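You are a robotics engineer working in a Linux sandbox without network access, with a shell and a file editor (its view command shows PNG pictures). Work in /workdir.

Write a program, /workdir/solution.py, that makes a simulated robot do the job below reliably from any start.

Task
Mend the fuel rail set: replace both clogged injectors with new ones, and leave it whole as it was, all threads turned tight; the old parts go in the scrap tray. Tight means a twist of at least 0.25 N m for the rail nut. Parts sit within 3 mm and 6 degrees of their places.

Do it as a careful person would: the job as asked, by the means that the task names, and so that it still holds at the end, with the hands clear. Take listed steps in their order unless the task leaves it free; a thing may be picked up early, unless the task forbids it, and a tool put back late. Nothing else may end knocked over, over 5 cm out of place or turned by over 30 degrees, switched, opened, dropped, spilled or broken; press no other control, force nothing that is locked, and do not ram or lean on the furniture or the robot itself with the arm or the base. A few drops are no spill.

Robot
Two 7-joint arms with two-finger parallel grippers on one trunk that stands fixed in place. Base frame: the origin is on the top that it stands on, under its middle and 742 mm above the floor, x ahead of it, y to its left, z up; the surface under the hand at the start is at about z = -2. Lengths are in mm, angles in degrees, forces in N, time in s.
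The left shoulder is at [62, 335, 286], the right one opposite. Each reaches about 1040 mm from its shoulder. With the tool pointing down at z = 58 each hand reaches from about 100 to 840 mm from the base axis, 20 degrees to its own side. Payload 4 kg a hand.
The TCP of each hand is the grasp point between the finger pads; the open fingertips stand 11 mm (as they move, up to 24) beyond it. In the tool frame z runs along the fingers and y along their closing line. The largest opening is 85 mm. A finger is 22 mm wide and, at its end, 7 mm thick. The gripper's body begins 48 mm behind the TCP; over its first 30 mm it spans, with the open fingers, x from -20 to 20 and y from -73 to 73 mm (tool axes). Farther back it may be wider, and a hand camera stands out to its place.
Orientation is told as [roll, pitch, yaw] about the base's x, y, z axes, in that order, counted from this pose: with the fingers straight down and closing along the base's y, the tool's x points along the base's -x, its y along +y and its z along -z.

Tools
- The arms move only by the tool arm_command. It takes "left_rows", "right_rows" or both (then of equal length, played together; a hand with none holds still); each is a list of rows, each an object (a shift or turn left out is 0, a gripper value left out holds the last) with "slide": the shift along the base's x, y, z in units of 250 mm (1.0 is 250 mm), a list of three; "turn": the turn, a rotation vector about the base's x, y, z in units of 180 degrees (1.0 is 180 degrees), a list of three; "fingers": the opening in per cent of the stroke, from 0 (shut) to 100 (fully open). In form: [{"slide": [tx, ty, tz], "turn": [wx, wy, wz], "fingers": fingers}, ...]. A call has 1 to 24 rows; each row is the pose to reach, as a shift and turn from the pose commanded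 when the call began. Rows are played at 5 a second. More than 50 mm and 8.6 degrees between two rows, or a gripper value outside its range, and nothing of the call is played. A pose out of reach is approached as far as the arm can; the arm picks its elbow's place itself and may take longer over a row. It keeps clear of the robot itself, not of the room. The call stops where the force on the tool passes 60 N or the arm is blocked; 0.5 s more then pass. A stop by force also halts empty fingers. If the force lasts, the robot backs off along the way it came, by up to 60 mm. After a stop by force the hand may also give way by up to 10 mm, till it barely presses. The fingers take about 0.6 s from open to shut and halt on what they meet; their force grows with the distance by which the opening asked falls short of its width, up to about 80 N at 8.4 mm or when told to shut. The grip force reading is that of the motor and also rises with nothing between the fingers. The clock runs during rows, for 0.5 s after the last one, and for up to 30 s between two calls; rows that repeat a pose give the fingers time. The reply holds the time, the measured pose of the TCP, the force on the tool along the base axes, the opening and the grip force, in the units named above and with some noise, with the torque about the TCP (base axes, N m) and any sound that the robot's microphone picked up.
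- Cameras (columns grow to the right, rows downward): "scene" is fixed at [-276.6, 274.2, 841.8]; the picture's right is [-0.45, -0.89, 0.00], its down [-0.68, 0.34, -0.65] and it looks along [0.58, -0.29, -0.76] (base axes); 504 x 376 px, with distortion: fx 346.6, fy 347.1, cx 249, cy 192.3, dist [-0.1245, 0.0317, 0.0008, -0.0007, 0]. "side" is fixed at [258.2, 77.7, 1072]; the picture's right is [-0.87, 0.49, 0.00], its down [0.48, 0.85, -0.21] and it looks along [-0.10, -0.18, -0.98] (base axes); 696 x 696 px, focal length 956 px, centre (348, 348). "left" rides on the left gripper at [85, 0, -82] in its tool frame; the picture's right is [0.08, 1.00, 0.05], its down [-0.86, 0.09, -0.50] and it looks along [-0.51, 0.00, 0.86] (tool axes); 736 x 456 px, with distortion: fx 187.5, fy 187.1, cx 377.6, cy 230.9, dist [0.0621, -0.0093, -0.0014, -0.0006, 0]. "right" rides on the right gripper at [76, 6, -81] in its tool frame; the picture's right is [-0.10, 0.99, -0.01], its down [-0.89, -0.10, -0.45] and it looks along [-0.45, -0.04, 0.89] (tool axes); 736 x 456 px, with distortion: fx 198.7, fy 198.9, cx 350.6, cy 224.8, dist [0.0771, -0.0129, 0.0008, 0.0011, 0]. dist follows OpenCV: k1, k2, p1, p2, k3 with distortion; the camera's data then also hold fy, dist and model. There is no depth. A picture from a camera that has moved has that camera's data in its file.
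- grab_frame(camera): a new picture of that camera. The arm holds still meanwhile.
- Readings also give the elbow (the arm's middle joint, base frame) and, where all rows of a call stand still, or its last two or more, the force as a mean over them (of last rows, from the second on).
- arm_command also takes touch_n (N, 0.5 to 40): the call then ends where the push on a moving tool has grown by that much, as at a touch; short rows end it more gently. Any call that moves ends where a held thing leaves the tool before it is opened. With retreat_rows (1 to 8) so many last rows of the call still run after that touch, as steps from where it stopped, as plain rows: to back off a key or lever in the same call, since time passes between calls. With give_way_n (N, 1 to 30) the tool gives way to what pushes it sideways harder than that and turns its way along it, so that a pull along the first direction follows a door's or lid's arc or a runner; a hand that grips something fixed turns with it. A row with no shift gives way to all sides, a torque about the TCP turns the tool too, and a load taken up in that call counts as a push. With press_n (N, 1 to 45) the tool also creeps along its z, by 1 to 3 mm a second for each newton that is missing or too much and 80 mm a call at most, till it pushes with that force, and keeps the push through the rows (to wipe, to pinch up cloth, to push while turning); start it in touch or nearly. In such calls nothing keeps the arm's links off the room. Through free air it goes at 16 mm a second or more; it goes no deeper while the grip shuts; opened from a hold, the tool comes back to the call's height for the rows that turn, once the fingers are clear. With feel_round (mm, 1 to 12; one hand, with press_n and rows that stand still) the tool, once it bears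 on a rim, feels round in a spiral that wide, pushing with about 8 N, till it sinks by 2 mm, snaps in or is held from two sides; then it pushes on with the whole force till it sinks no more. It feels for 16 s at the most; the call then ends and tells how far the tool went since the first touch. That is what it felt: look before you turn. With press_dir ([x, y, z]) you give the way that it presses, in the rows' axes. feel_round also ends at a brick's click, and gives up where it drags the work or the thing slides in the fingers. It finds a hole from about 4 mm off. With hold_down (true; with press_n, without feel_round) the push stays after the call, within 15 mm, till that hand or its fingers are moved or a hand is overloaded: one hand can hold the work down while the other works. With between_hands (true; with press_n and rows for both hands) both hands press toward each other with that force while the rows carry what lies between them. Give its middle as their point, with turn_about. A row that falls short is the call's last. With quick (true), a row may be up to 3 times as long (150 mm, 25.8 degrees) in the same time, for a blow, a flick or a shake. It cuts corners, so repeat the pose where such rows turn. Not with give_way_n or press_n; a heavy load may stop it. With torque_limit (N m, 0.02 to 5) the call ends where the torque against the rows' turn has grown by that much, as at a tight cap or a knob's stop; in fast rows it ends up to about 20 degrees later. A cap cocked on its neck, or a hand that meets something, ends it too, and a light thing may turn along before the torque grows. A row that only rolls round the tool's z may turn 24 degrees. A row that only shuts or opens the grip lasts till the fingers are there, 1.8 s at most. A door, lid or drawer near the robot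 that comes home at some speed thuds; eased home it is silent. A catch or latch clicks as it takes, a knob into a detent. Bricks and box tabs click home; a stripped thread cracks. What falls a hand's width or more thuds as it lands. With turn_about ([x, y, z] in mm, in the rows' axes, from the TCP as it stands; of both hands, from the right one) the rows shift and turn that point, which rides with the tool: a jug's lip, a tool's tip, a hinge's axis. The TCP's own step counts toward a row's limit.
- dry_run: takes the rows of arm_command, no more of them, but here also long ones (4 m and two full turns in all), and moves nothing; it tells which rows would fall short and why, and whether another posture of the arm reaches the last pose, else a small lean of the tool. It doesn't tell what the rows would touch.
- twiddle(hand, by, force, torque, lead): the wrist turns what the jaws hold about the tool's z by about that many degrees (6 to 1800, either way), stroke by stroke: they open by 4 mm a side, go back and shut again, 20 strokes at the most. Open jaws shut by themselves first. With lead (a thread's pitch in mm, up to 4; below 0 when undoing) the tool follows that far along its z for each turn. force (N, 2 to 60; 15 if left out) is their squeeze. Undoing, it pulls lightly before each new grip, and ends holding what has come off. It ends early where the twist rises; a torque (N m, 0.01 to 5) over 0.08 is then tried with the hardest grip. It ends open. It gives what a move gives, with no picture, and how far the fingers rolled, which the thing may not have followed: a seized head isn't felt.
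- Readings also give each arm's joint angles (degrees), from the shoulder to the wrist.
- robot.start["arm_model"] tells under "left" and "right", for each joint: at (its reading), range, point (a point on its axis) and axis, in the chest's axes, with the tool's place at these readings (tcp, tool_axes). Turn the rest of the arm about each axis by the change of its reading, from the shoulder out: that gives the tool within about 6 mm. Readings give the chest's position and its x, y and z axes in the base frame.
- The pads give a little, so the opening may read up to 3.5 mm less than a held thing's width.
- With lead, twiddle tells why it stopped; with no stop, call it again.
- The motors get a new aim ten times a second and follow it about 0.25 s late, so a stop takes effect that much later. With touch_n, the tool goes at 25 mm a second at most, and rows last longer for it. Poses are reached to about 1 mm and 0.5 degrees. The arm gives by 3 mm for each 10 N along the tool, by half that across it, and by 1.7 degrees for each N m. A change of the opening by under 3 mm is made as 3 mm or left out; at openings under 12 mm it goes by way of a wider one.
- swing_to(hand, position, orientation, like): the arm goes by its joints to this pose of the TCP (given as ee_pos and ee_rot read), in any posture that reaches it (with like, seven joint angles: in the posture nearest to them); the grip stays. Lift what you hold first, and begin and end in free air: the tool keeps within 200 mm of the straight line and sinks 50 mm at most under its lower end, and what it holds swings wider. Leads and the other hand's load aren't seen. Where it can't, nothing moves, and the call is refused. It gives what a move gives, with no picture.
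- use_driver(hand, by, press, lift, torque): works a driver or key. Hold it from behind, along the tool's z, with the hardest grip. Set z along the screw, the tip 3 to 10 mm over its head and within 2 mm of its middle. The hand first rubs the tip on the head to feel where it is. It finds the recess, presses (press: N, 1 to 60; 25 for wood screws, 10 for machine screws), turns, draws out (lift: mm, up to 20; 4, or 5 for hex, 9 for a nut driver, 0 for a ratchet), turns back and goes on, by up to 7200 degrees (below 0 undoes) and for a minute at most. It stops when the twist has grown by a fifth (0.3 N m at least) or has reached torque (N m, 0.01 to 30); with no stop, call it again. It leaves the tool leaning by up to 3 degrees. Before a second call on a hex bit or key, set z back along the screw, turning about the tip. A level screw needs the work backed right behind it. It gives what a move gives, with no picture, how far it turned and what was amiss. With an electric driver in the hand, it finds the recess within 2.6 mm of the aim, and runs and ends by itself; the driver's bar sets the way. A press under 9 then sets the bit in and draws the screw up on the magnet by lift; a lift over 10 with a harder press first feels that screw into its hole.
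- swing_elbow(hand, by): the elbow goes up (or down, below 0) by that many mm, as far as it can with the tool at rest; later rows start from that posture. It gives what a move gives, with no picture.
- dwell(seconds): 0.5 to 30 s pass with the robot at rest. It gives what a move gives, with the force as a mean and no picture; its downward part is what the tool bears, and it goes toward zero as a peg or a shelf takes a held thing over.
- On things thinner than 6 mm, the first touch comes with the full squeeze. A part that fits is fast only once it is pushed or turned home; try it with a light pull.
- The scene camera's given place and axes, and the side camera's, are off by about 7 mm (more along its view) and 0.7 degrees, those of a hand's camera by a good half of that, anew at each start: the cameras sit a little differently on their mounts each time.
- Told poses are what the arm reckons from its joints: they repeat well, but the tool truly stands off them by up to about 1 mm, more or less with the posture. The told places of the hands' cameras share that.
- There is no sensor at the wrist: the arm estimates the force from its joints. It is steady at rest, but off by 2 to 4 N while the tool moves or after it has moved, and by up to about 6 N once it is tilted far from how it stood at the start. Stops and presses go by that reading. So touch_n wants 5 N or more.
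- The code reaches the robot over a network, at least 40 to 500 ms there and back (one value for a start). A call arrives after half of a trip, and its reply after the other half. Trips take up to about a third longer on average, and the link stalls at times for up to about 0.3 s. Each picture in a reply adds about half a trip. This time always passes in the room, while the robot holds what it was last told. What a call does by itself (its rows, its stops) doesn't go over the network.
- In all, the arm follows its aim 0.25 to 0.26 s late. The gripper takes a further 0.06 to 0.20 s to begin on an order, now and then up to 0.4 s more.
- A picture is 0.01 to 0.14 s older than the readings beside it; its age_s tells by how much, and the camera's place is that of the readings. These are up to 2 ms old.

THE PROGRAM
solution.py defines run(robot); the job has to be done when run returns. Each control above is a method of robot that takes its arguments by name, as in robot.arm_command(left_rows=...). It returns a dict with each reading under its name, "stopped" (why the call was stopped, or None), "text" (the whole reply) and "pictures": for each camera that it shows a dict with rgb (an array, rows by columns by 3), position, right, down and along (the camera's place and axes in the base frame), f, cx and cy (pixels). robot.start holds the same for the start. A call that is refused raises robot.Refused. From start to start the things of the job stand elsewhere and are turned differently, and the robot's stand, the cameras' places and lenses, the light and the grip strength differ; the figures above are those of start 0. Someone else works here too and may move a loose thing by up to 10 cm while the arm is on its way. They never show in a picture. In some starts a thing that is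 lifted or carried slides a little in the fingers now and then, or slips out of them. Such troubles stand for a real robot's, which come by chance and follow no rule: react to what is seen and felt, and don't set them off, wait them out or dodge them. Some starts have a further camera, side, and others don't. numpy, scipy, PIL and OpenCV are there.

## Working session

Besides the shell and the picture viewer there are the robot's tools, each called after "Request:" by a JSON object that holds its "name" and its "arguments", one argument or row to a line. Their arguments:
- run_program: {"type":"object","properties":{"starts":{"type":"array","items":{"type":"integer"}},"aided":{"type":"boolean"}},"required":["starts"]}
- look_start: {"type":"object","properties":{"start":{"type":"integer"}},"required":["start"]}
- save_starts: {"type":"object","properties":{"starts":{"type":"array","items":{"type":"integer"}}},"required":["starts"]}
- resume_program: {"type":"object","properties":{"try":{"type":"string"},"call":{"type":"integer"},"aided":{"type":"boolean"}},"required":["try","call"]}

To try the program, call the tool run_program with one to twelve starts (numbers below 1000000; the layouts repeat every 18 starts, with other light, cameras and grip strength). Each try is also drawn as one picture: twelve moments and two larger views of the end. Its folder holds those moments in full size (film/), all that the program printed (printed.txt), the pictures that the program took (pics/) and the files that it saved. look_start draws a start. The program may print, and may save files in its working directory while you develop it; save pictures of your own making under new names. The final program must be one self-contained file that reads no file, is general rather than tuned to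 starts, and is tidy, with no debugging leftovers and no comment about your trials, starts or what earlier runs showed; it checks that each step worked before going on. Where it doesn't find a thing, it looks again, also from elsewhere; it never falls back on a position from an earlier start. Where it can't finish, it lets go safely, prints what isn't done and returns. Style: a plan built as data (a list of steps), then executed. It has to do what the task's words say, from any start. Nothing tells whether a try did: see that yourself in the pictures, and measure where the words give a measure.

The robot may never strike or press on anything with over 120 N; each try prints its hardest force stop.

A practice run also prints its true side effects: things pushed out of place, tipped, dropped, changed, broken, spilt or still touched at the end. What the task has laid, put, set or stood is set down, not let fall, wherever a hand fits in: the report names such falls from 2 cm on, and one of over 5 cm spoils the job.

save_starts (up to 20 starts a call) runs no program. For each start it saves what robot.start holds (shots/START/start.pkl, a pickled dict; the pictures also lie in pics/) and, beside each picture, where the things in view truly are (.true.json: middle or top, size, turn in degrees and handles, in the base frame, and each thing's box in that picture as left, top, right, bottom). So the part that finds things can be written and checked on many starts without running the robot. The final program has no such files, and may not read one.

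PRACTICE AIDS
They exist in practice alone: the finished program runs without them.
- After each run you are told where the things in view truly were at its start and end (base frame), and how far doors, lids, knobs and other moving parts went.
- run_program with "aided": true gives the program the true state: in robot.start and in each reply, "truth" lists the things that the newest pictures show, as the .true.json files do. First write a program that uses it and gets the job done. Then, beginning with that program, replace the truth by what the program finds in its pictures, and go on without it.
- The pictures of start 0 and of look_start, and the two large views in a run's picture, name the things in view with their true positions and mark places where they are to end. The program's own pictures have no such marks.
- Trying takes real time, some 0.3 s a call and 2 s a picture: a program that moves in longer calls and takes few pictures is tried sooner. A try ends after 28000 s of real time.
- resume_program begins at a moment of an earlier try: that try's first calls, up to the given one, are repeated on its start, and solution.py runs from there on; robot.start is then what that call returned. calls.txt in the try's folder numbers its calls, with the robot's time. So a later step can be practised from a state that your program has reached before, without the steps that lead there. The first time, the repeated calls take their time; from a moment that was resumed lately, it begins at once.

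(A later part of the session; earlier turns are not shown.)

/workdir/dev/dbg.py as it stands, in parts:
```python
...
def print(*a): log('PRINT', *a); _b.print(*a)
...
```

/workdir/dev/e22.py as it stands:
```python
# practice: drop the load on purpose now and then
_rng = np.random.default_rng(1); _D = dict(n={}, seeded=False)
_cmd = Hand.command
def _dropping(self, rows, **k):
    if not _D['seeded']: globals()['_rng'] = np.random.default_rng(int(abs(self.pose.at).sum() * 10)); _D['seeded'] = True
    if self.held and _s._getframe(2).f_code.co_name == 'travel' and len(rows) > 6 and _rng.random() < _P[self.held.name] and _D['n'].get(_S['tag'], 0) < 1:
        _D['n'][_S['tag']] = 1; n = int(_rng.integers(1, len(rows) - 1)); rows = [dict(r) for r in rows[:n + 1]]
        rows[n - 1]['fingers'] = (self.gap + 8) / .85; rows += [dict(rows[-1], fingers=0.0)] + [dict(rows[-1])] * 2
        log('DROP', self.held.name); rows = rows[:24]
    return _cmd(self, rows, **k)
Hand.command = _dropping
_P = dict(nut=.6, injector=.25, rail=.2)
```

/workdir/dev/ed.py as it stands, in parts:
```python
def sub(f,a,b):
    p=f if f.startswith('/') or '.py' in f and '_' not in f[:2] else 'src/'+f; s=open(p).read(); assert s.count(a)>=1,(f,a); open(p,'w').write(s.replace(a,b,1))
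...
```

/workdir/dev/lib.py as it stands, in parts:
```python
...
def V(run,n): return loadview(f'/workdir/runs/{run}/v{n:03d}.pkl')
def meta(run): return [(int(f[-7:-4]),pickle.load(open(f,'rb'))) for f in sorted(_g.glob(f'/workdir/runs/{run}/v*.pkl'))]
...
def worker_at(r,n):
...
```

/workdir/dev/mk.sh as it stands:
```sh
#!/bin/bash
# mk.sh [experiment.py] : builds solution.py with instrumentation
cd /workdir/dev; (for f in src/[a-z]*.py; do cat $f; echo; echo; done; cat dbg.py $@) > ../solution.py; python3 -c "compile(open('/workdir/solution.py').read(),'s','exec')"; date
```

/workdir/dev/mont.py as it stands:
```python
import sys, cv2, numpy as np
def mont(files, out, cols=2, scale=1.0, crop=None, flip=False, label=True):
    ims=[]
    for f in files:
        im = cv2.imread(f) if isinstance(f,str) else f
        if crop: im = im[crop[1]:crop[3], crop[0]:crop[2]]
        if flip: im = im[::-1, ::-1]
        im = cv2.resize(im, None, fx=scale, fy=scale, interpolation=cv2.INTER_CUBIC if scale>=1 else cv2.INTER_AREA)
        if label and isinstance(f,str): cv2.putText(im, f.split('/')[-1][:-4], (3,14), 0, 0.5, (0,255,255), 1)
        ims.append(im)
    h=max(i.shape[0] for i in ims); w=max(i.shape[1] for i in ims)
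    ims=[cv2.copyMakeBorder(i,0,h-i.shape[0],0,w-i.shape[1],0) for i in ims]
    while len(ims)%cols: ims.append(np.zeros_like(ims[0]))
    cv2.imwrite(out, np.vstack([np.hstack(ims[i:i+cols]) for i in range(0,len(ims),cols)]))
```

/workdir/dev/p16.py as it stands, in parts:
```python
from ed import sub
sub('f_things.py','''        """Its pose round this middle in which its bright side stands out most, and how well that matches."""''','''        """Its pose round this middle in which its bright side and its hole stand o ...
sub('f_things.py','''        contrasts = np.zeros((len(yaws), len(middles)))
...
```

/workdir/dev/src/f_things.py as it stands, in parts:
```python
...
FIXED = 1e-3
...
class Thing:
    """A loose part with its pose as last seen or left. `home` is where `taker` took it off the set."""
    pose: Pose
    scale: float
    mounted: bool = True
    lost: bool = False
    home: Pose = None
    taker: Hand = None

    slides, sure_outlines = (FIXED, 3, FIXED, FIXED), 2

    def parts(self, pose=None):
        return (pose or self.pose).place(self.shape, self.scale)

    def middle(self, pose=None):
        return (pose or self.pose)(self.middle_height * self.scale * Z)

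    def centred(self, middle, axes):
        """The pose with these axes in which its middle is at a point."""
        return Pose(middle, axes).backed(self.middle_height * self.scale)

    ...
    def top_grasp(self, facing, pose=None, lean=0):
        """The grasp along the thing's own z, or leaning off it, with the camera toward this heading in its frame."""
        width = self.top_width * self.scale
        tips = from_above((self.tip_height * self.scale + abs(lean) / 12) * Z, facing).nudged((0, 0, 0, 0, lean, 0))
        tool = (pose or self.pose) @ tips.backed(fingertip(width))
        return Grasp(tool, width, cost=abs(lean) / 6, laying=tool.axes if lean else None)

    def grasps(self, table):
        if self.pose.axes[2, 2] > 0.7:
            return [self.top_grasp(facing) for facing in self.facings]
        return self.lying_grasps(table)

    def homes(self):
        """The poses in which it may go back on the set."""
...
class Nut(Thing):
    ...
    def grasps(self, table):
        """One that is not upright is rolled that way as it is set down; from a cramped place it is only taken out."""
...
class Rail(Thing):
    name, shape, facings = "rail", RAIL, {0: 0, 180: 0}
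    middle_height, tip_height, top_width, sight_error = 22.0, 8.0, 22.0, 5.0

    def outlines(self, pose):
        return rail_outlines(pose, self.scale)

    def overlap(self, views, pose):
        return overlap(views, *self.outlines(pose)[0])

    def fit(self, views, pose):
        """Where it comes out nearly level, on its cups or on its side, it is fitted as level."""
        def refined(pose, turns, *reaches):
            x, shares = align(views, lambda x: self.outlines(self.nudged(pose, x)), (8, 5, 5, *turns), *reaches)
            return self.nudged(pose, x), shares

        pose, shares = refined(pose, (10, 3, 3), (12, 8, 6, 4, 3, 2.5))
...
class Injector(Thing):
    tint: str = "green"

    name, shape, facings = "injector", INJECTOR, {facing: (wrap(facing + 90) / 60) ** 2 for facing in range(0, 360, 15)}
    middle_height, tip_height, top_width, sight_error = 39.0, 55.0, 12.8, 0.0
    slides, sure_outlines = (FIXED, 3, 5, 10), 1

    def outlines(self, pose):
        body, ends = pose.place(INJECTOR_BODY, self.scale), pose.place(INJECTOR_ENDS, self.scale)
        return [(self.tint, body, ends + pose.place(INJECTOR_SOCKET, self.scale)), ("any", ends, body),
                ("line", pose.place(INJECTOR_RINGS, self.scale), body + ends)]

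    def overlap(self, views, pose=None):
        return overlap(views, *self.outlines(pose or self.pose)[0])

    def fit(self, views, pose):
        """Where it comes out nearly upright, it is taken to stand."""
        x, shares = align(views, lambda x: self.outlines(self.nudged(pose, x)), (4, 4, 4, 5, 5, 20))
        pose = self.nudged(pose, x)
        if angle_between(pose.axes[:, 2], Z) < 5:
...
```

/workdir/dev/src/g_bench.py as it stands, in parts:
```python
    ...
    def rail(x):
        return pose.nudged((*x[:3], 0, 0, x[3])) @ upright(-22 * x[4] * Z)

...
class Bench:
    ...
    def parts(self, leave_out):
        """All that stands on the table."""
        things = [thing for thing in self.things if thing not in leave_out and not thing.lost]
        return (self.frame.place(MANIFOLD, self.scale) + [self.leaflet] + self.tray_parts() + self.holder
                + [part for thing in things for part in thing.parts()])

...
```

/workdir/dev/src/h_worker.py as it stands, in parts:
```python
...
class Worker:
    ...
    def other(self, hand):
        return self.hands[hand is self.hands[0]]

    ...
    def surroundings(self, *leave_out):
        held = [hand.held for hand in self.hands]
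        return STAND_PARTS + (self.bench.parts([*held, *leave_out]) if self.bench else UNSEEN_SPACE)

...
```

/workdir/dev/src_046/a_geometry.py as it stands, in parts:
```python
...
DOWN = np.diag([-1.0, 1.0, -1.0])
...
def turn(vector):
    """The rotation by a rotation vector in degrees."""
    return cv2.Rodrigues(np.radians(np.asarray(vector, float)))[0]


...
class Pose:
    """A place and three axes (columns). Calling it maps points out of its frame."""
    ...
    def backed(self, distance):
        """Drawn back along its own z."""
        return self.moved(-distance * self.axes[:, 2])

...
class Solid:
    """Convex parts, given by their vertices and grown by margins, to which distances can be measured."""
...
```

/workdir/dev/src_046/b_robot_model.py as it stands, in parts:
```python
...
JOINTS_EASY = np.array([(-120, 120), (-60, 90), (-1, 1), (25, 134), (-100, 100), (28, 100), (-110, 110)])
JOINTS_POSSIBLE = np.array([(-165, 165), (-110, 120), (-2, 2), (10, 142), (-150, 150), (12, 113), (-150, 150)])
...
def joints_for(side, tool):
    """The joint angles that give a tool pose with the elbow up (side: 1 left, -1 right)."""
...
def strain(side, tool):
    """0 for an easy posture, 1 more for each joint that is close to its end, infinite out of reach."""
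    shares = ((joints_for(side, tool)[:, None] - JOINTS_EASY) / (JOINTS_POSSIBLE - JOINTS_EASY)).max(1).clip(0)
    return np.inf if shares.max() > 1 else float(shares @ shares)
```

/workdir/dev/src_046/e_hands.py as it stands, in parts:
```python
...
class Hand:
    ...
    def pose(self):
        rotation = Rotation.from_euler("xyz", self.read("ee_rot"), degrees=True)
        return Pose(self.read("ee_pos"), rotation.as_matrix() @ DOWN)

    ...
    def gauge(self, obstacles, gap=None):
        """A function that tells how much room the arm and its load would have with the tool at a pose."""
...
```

```bash
cd /workdir/dev && Q=1 W=190 ./lg.sh 046_start64 255 292 | sed 's/ F \[[^]]*\] T [-0-9.]*//; s/right hand out of reach.*/OOR/' | grep -v "view\|SEE"; echo; W=130 ./lg.sh 046_start65 530 560 | grep "DROP\|PRINT\|SEE\|STEP"; cat > t78.py <<'E'
from lib import *
r='046_start65'; w=worker_at(r,84); b=w.bench; v=V(r,84); rail=b.rail
rail.pose=rail.centred(np.array([273.2,-379.8,15.1]),turn(Z*-152.9)); rail.lost=False; rail.mounted=False
for h in w.hands:
    S=Solid(w.surroundings(rail)+w.other(h).parts(w.other(h).rest))
    for g in rail.grasps(b.table):
        poses=[g.tool.backed(d) for d in (0,20,40)]
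        print(h.name,[round(strain(h.side,p),1) for p in poses],[round(h.gauge(S,34)(p),1) for p in poses],joints_for(h.side,poses[0]).round())
E
python3 t78.py; cat src/b_robot_model.py
```

```text
#255 R follow<travel<travel [274.5 -358.6 222.3] [0.1 0. 90.3] g 85.1 q [-80 -12 -59 128 -12 59 -62]
#258 R follow<travel<travel [482.4 -393.4 82.3] [0.3 -24.8 89.6] g 85.1 q [-56 53 -53 100 21 50 -90]
#259 R ease_posture<travel<travel [482.5 -393.1 82.1] [0.3 -24.8 89.6] g 85.1 q [-29 40 -6 102 -24 52 -50] OOR
#262 R follow<travel<travel [483. -393.8 83.2] [-25.2 -0.2 -179.9] g 85.1 q [-44 44 -31 100 -3 48 22]
#264 R set_gap<travel<travel [483. -393.8 83.2] [-25.2 -0.2 -179.9] g 34.6 q [-44 44 -31 100 -3 48 22]
#266 R follow<travel<travel [466.5 -381.1 82.2] [-0.1 -31.9 40.2] g 34.6 q [-47 35 -24 129 -70 17 -44]
#267 R follow<travel<travel [466.6 -381.2 61.9] [-0.2 -31.9 40.2] g 34.6 q [-51 40 -29 130 -78 12 -34]
#269 R follow<move<settle [475.1 -375.3 45.6] [0.3 -32.1 40.] g 34.6 q [-56 47 -40 128 -87 2 -24]
#270 R shift<feel<close_on [483.8 -368. 28.6] [0.3 -32.1 40.1] g 34.6 q [-62 57 -53 128 -75 -12 -33]
#271 R set_gap<close_on<pick_up [483.5 -368. 28.6] [0.3 -32.1 40.1] g 23.0 q [-62 57 -53 128 -75 -12 -33]
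#272 R shift<lift<pick_up [483.2 -367.8 58.3] [0.3 -32.1 40.1] g 23.0 q [-63 52 -55 127 -98 -11 -13]
#273 R ease_posture<travel<travel [483.4 -367.8 58.6] [0.2 -32.1 40.1] g 23.0 q [-59 48 -47 127 -120 -4 8] OOR
#274 R ease_posture<travel<travel [483.3 -367.8 58.6] [0.2 -32.1 40.1] g 23.0 q [-57 47 -45 127 -146 -2 33] OOR
#275 R ease_posture<travel<travel [483.3 -367.8 58.5] [0.3 -32.1 40.1] g 23.0 q [-57 47 -45 127 -145 -2 33] OOR
#277 R follow<travel<travel [391.6 -479.8 79.1] [-33.1 30.1 -164.7] g 23.0 q [-79 123 -136 109 -104 -111 176] the right upper arm leant on something, up to 27 N stops so fa
#277 PRINT Trouble in the step 'take off the second rail nut': the right arm was stopped on its way.
#278 R shift<draw_back<carry_out [391.5 -479.9 109.6] [-33.1 30. -164.7] g 23.0 q [-82 116 -131 109 -110 -105 175] stops so far: 1
#278 STEP take off the second rail nut
#279 R ease_posture<travel<travel [391.7 -479.8 109.5] [-33.1 30.1 -164.7] g 23.0 q [-82 116 -131 109 -110 -105 175] OOR
#280 R ease_posture<travel<travel [391.7 -479.8 109.5] [-33.1 30.1 -164.7] g 23.0 q [-82 116 -131 109 -110 -105 175] OOR
#281 R ease_posture<travel<travel [391.7 -479.8 109.5] [-33.1 30.1 -164.7] g 23.0 q [-82 116 -131 109 -110 -105 175] OOR
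#283 R follow<travel<travel [415.7 -501.4 58.6] [-0.1 0. -155.7] g 23.0 q [-69 86 -100 114 -98 -97 158] stops so far: 1
#284 R ease_posture<travel<travel [415.5 -501.4 58.7] [-0.1 -0.1 -155.6] g 23.0 q [-64 52 -62 114 -121 -54 175] OOR
#285 R ease_posture<travel<travel [415.5 -501.3 58.5] [-0.2 -0.1 -155.6] g 23.0 q [-64 52 -62 114 -121 -54 175] OOR
#286 R ease_posture<travel<travel [415.5 -501.3 58.5] [-0.2 -0.1 -155.6] g 23.0 q [-64 52 -62 114 -121 -54 175] OOR
#287 R shift<feel<park [416.1 -501.3 35.5] [-0.2 -0.1 -155.6] g 23.0 q [-64 56 -62 115 -116 -54 171] stops so far: 1 stopped in row 14 (right hand): the force on the tool cha
#288 R shift<feel<park [417.3 -500.8 37.] [-0.1 0. -155.6] g 0.0 q [-64 56 -62 114 -116 -54 171] stops so far: 1 stopped in row 5 (right hand): the force on the tool changed
#288 PRINT Trouble in the step 'take off the second rail nut': the nut slipped out of the right hand.
#289 R set_gap<draw_back<carry_out [417.4 -500.8 37.4] [-0.1 -0.1 -155.6] g 6.1 q [-64 56 -62 114 -116 -54 172] stops so far: 1
#290 R shift<draw_back<carry_out [415.7 -501.5 64.6] [-0.1 0. -155.6] g 6.1 q [-66 54 -66 114 -119 -58 173] stops so far: 1
#290 STEP take off the second rail nut
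#291 R ease_posture<travel<travel [415.8 -501.4 64.4] [-0.1 -0.1 -155.6] g 6.1 q [-65 52 -64 114 -121 -56 175] OOR
#292 R ease_posture<travel<travel [415.8 -501.3 64.4] [-0.1 -0.1 -155.6] g 6.1 q [-65 52 -64 114 -121 -56 175] OOR

#535 SEE rail find match 0.83 [420.1 -475.4 14.6] yaw -164.4 tilt 0.0 | err [0.1 -0.4 -1.4] yaw -164.0 tilt 0 
#539 SEE rail fit match 0.82 [420.1 -475.5 14.5] yaw -164.5 tilt 0.0 | err [0.1 -0.5 -1.5] yaw -164.0 tilt 0 
#539 SEE rail fit match 0.80 [417.9 -476.1 13.1] yaw -164.4 tilt 0.0 | err [-2.1 -1.1 -2.9] yaw -164.0 tilt 0 
#543 SEE rail fit_in_hand [420.4 -475.4 15.1] yaw -164.0 tilt 0.1 | err [0.4 -0.4 -0.9] yaw -164.0 tilt 0 grip [0. 0. 33.5] chg [-
#545 DROP rail
#546 PRINT Trouble in the step 'put the rail back': the rail slipped out of the right hand.
#548 STEP put the rail back
#556 SEE rail find match 0.78 [294.1 -416.7 12.5] yaw -145.5 tilt 0.0 | err [2.1 0.3 -3.5] yaw -145.0 tilt 0 
left [inf, inf, inf] [55.0, 55.0, 55.0] [73. 86.  0.  0.  0. 94. 80.]
left [inf, inf, inf] [55.0, 55.0, 55.0] [  73.   86.    0.    0.    0.   94. -100.]
right [inf, inf, inf] [55.0, 55.0, 55.0] [ -13.   30.    0.  149.   -0.    1. -140.]
right [inf, inf, inf] [55.0, 55.0, 55.0] [-13.  30.   0. 149.  -0.   1.  40.]
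# ---------------------------------------------------------------- the robot's shape

OPEN = 85.3
SHOULDER = np.array([60.0, 330.0, 285.6])
UPPER_ARM, FOREARM, HAND_LENGTH = 420.8, 314.4, 309.5
JOINTS_EASY = np.array([(-120, 120), (-60, 90), (-1, 1), (25, 134), (-100, 100), (28, 100), (-110, 110)])
JOINTS_POSSIBLE = np.array([(-165, 165), (-110, 120), (-2, 2), (10, 142), (-150, 150), (12, 113), (-150, 150)])
JOINT_LEVERS = np.array([1, 1, 0, 0.8, 0.5, 0.6, 0.25])
WRIST_PARTS = [lathe((-135, 40), (-350, 50), sides=12), box((30, 74), (-47, 47), (-170, -133)),
               box((30, 115), (-24, 24), (-128, -68))]
STAND_PARTS = ([lathe((-15, 60), (135, 60)), box((-115, 0), (-36, 36), (85, 135)),
                rod((-20, 0, 100), (-100, 0, 750), 32)]
               + [part + SHOULDER * (1, side, 0) for side in (-1, 1)
                  for part in (box((-52, 52), (-52, 52), (-15, 6)), lathe((0, 48), (200, 48), (250, 58), (335, 58)))])


def fingertip(gap):
    """How far the fingertips stand beyond the TCP at this opening."""
    return np.sqrt(57.15 ** 2 - (gap / 2 - 5.4) ** 2) - 32.3


def gripper_parts(gap):
    """The gripper as convex parts in the tool frame."""
    h, t = gap / 2, fingertip(gap)
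    knuckle = box((-13.5, 13.5), (h + 21, h + 31), (t - 55, t - 46))
    hinge = box((-19.5, 19.5), (h + 1, h + 13), (t - 50, t - 39))
    finger = [box((-11, 11), (h, h + 7), (t - 38, t)),
              box((-7.5, 7.5), (h + 6, h + 14), (t - 42, t - 5)),
              np.vstack([knuckle, hinge * (0.7, 1, 1)]),
              np.vstack([knuckle, box((-13.5, 13.5), (50, 63 + h / 8), (-68 - h / 2, -60 - h / 2))]),
              np.vstack([hinge, box((-19.5, 19.5), (7, 19), (-83, -72))])]
    body = [lathe((-56, 30), (-73, 40), (-135, 40), sides=12), box((-58, -35), (-15, 15), (-118, -82))]
    return finger + [part * (1, -1, 1) for part in finger] + body


@functools.lru_cache(maxsize=None)
def hand_points(gap):
    """Points all over the gripper, its camera and the wrist, in the tool frame."""
    return np.vstack([wireframe(gripper_parts(gap), 12), wireframe(WRIST_PARTS, 30)])


def joints_for(side, tool):
    """The joint angles that give a tool pose with the elbow up (side: 1 left, -1 right)."""
    wrist = tool.backed(HAND_LENGTH).at - SHOULDER * (1, side, 1)
    bend = np.arccos(np.clip((wrist @ wrist - UPPER_ARM ** 2 - FOREARM ** 2) / (2 * UPPER_ARM * FOREARM), -1, 1))
    lean = np.arctan2(norm(wrist[:2]), wrist[2])
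    lean -= np.arctan2(FOREARM * np.sin(bend), UPPER_ARM + FOREARM * np.cos(bend))
    m = (turn(Z * heading(wrist)) @ turn(Y * np.degrees(lean + bend))).T @ tool.axes * (-1, -1, 1)
    rest = [lean, 0, bend, side * np.arctan2(m[1, 2], m[0, 2]), np.arccos(np.clip(m[2, 2], -1, 1)),
            side * np.arctan2(m[2, 1], -m[2, 0])]
    return np.array([-side * heading(wrist), *np.degrees(rest)])


def tool_for(side, joints):
    """The inverse of joints_for."""
    upper = turn(Z * -side * joints[0]) @ turn(Y * joints[1])
    fore = upper @ turn(Y * joints[3])
    axes = fore @ turn(Z * side * joints[4]) @ turn(Y * joints[5]) @ turn(Z * (side * joints[6] + 180))
    wrist = SHOULDER * (1, side, 1) + UPPER_ARM * upper[:, 2] + FOREARM * fore[:, 2]
    return Pose(wrist + HAND_LENGTH * axes[:, 2], axes)


def elbow_for(side, tool):
    joints = joints_for(side, tool)
    return SHOULDER * (1, side, 1) + turn(Z * -side * joints[0]) @ turn(Y * joints[1]) @ (UPPER_ARM * Z)


def strain(side, tool):
    """0 for an easy posture, 1 more for each joint that is close to its end, infinite out of reach."""
    shares = ((joints_for(side, tool)[:, None] - JOINTS_EASY) / (JOINTS_POSSIBLE - JOINTS_EASY)).max(1).clip(0)
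    return np.inf if shares.max() > 1 else float(shares @ shares)
```

```bash
cd /workdir/dev && cat > t79.py <<'E'
from lib import *
r='046_start64'; n=[n for n,d in meta(r) if d['call']<=269][-1]; w=worker_at(r,n); b=w.bench; nut=b.nuts[1]; nut.mounted=False
P=Pose(np.array([483.8,-368,28.6]),Rotation.from_euler('xyz',[.3,-32.1,40.1],degrees=True).as_matrix()@DOWN)
print([ (joints_for(-1,P.backed(d)).round(),round(strain(-1,P.backed(d)),2)) for d in (0,20,40)]); print(nut.middle(),nut.pose.axes[2])
h=w.hands[1]; S=Solid(w.surroundings(nut)); out=[]
for g in nut.grasps(b.table):
    if g.cost<3:
        poses=[g.tool.backed(d) for d in (0,20,40)]; out.append((round(g.cost+max(strain(-1,p) for p in poses),2),round(min(map(h.gauge(S,36),poses)),1),joints_for(-1,poses[0]).round()))
for o in sorted(out,key=lambda o:o[0])[:12]: print(o)
E
python3 t79.py
```

```text
[(array([-26.,  42.,   0., 129., -98.,  29., -19.]), 0.0), (array([-28.,  38.,   0., 129., -92.,  30., -24.]), 0.0), (array([-29.,  35.,   0., 130., -85.,  30., -29.]), 0.0)]
[ 490.11 -362.12    5.65] [ 0.  0. -1.]
(1.33, -22.6, array([-3., 60.,  0., 70.,  2., 81.,  2.]))
(1.33, -53.0, array([ 3., 59.,  0., 73.,  9., 79., 13.]))
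(1.33, -71.9, array([ 8., 56.,  0., 80., 17., 72., 23.]))
(1.33, -82.9, array([13., 53.,  0., 89., 26., 64., 30.]))
(1.33, -60.3, array([ 17.,  49.,   0., 100.,  36.,  53.,  35.]))
(1.33, -39.8, array([ 19.,  46.,   0., 111.,  52.,  42.,  36.]))
(1.33, -32.1, array([ 19.,  43.,   0., 123.,  78.,  32.,  27.]))
(1.33, 31.1, array([-26.,  41.,   0., 129., -99.,  29., -18.]))
(1.33, 36.6, array([-28.,  44.,   0., 118., -65.,  36., -32.]))
(1.33, 43.8, array([-27.,  47.,   0., 106., -44.,  46., -36.]))
(1.33, 36.1, array([-24.,  51.,   0.,  95., -31.,  58., -34.]))
(1.33, 30.6, array([-19.,  55.,   0.,  85., -22.,  68., -27.]))
```

```bash
cd /workdir/dev && cat > p19.py <<'E'
from ed import sub
sub('b_robot_model.py','''    """0 for an easy posture, 1 more for each joint that is close to its end, infinite out of reach."""
    shares = ((joints_for(side, tool)[:, None] - JOINTS_EASY) / (JOINTS_POSSIBLE - JOINTS_EASY)).max(1).clip(0)
    return np.inf if shares.max() > 1 else float(shares @ shares)''','''    """1 for each joint that is close to its end and a little for a straight wrist; infinite out of reach."""
    joints = joints_for(side, tool)
    shares = ((joints[:, None] - JOINTS_EASY) / (JOINTS_POSSIBLE - JOINTS_EASY)).max(1).clip(0)
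    return np.inf if shares.max() > 1 else float(shares @ shares + max(0, 50 - joints[5]) / 100)''')
sub('f_things.py','''    slides, sure_outlines = (FIXED, 3, FIXED, FIXED), 2
''','''    slides, sure_outlines, leans = (FIXED, 3, FIXED, FIXED), 2, (0,)
''')
sub('f_things.py','''    def grasps(self, table):
        if self.pose.axes[2, 2] > 0.7:
            return [self.top_grasp(facing) for facing in self.facings]
''','''    def grasps(self, table):
        """The ways to take it. At a lean, an arm can get at it from close by."""
        if self.pose.axes[2, 2] > 0.7:
            return [self.top_grasp(facing, lean=lean) for lean in self.leans for facing in self.facings]
''')
sub('f_things.py','''    def grasps(self, table):
        """A seated one may also be taken at a lean, which lets an arm get at it from close by."""
        leans = (-9, 9) if self.mounted else ()
        return super().grasps(table) + [self.top_grasp(facing, lean=lean) for facing in self.facings for lean in leans]

''','')
sub('f_things.py','''    slides, sure_outlines = (FIXED, 3, 5, 10), 1

''','''    slides, sure_outlines = (FIXED, 3, 5, 10), 1

    @property
    def leans(self):
        return (0, -9, 9) if self.mounted else (0,)

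''')
sub('f_things.py','''22.0, 8.0, 22.0, 5.0

''','''22.0, 8.0, 22.0, 5.0

    @property
    def leans(self):
        return (0,) if self.mounted else (0, -18, 18)

''')
E
python3 p19.py; python3 t78.py | grep right; cat mall.sh; time bash mall.sh 0 18
```

```text
right [inf, inf, inf] [55.0, 55.0, 55.0] [ -13.   30.    0.  149.   -0.    1. -140.]
right [inf, inf, inf] [55.0, 55.0, 55.0] [-13.  30.   0. 149.  -0.   1.  40.]
right [inf, inf, inf] [44.0, 42.9, 41.7] [ -39.   38.    0.  161. -147.   32.   36.]
right [0.2, 0.2, 0.1] [49.2, 55.0, 55.0] [ -1.  36.   0. 133.  18.  28.  11.]
right [inf, inf, inf] [55.0, 55.0, 55.0] [  -1.   36.    0.  133.   18.   28. -169.]
right [inf, inf, inf] [44.0, 42.9, 42.4] [ -39.   38.    0.  161. -147.   32. -144.]
a=${1:-0}; n=${2:-18}; export OMP_NUM_THREADS=1 OPENBLAS_NUM_THREADS=1
(python3 mock.py $(seq $a $((a+n/2-1))) > /tmp/m1 2>&1 &  python3 mock.py $(seq $((a+n/2)) $((a+n-1))) > /tmp/m2 2>&1; wait); cat /tmp/m1 /tmp/m2 | sed -z "s/A rail nut has taken a twist of 0.40 N m.\n//g" | grep -v "has taken\|^Trouble\|^Not done" | sed -z 's/The fuel rail set is mended.\n */ok /g' | cut -c1-200
0 ok sim 1173 cpu 32 Pl427/0 Tl40 S33/0s Pr281/0 Tr40 S50/1s S38/4s r:side r20 A0 r:side r4 A0
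1 ok sim 1179 cpu 27 Kr130 Pl204/9 Tl40 Pl322/0 Tl40 l:side r6 A0 S21/0s r:side r4 A0 Kr130
2 ok sim 1159 cpu 26 ELBOW ELBOW ELBOW Pl343/0 Tl40 Pl389/0 Tl40 S34/0s r:side r8 A0 l:side r20 A1
3 ok sim 1165 cpu 27 Pl242/0 Tl40 Pl364/0 Tl40 S16/0s l:side r26 A0 r:side r22 A9 S34/0s
4 ok sim 1207 cpu 27 Kr130 Pl218/0 Tl40 Pl404/0 Tl40 r:side r22 A1 r:side r5 A0 Kr130
5 ok sim 1187 cpu 27 Pl262/0 Tl40 Pr393/0 Tr40 S36/0s r:side r31 A0 l:side r9 A1
6 ok sim 1149 cpu 26 Pl251/0 Tl52 Pl306/0 Tl40 S33/0s r:side r6 A1 r:side r24 A1
7 ok sim 1245 cpu 30 Pl265/0 Tl40 Pr400/0 Tr40 S30/0s r:awkward r8 l:side r18 A0 S39/0s r:side r32 A0
8 ok sim 1165 cpu 27 Pr318/0 Tr40 Pr280/0 Tr40 r:side r3 A0 r:side r55 A0
9 ok sim 1217 cpu 29 ELBOW ELBOW ELBOW Pl218/9 Tl40 Pl304/0 Tl40 S31/0s r:awkward r5 l:side r9 A0 S33/0s r:side r26 A1
10 ok sim 1166 cpu 27 Pr289/0 Tr40 Pr237/0 Tr40 l:side r14 A1 r:side r9 A1
11 ok sim 1171 cpu 27 Pl339/0 Tl40 Pr283/0 Tr52 r:side r30 A1 r:side r6 A1 S21/0s
12 ok sim 1160 cpu 27 Pl335/0 Tl40 Pr351/0 Tr40 r:side r34 A0 S35/0s r:side r25 A1
13 ok sim 1137 cpu 24 Pl315/0 Tl40 Pr356/0 Tr40 S32/0s r:side r11 A0
14 ok sim 1163 cpu 27 Pr364/0 Tr52 Pr328/0 Tr52 S44/0s S37/0s r:side r1 S22/0s A3 r:side r6 A1 S23/0s S23/0s
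15 ok sim 1179 cpu 27 Pr392/0 Tr52 Pr305/0 Tr40 S27/0s r:side r23 A0 r:side r36 A0
16 ok sim 1154 cpu 27 Pl259/0 Tl40 Pr430/0 Tr40 l:side r7 A1 r:side r4 S21/0s A1
17 ok sim 1211 cpu 27 Pl393/0 Tl40 S35/0s Pr222/0 Tr40 l:side r3 A0 r:side r24 A0
real	4m9.503s
user	8m7.581s
sys	0m0.615s
```

```bash
cd /workdir/dev && sed -i 's/_P = dict(nut=.6, injector=.25, rail=.2)/_P = dict(nut=.5, injector=.25, rail=.35)/' e22.py && ./mk.sh e22.py
```

```text
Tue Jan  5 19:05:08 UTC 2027
```

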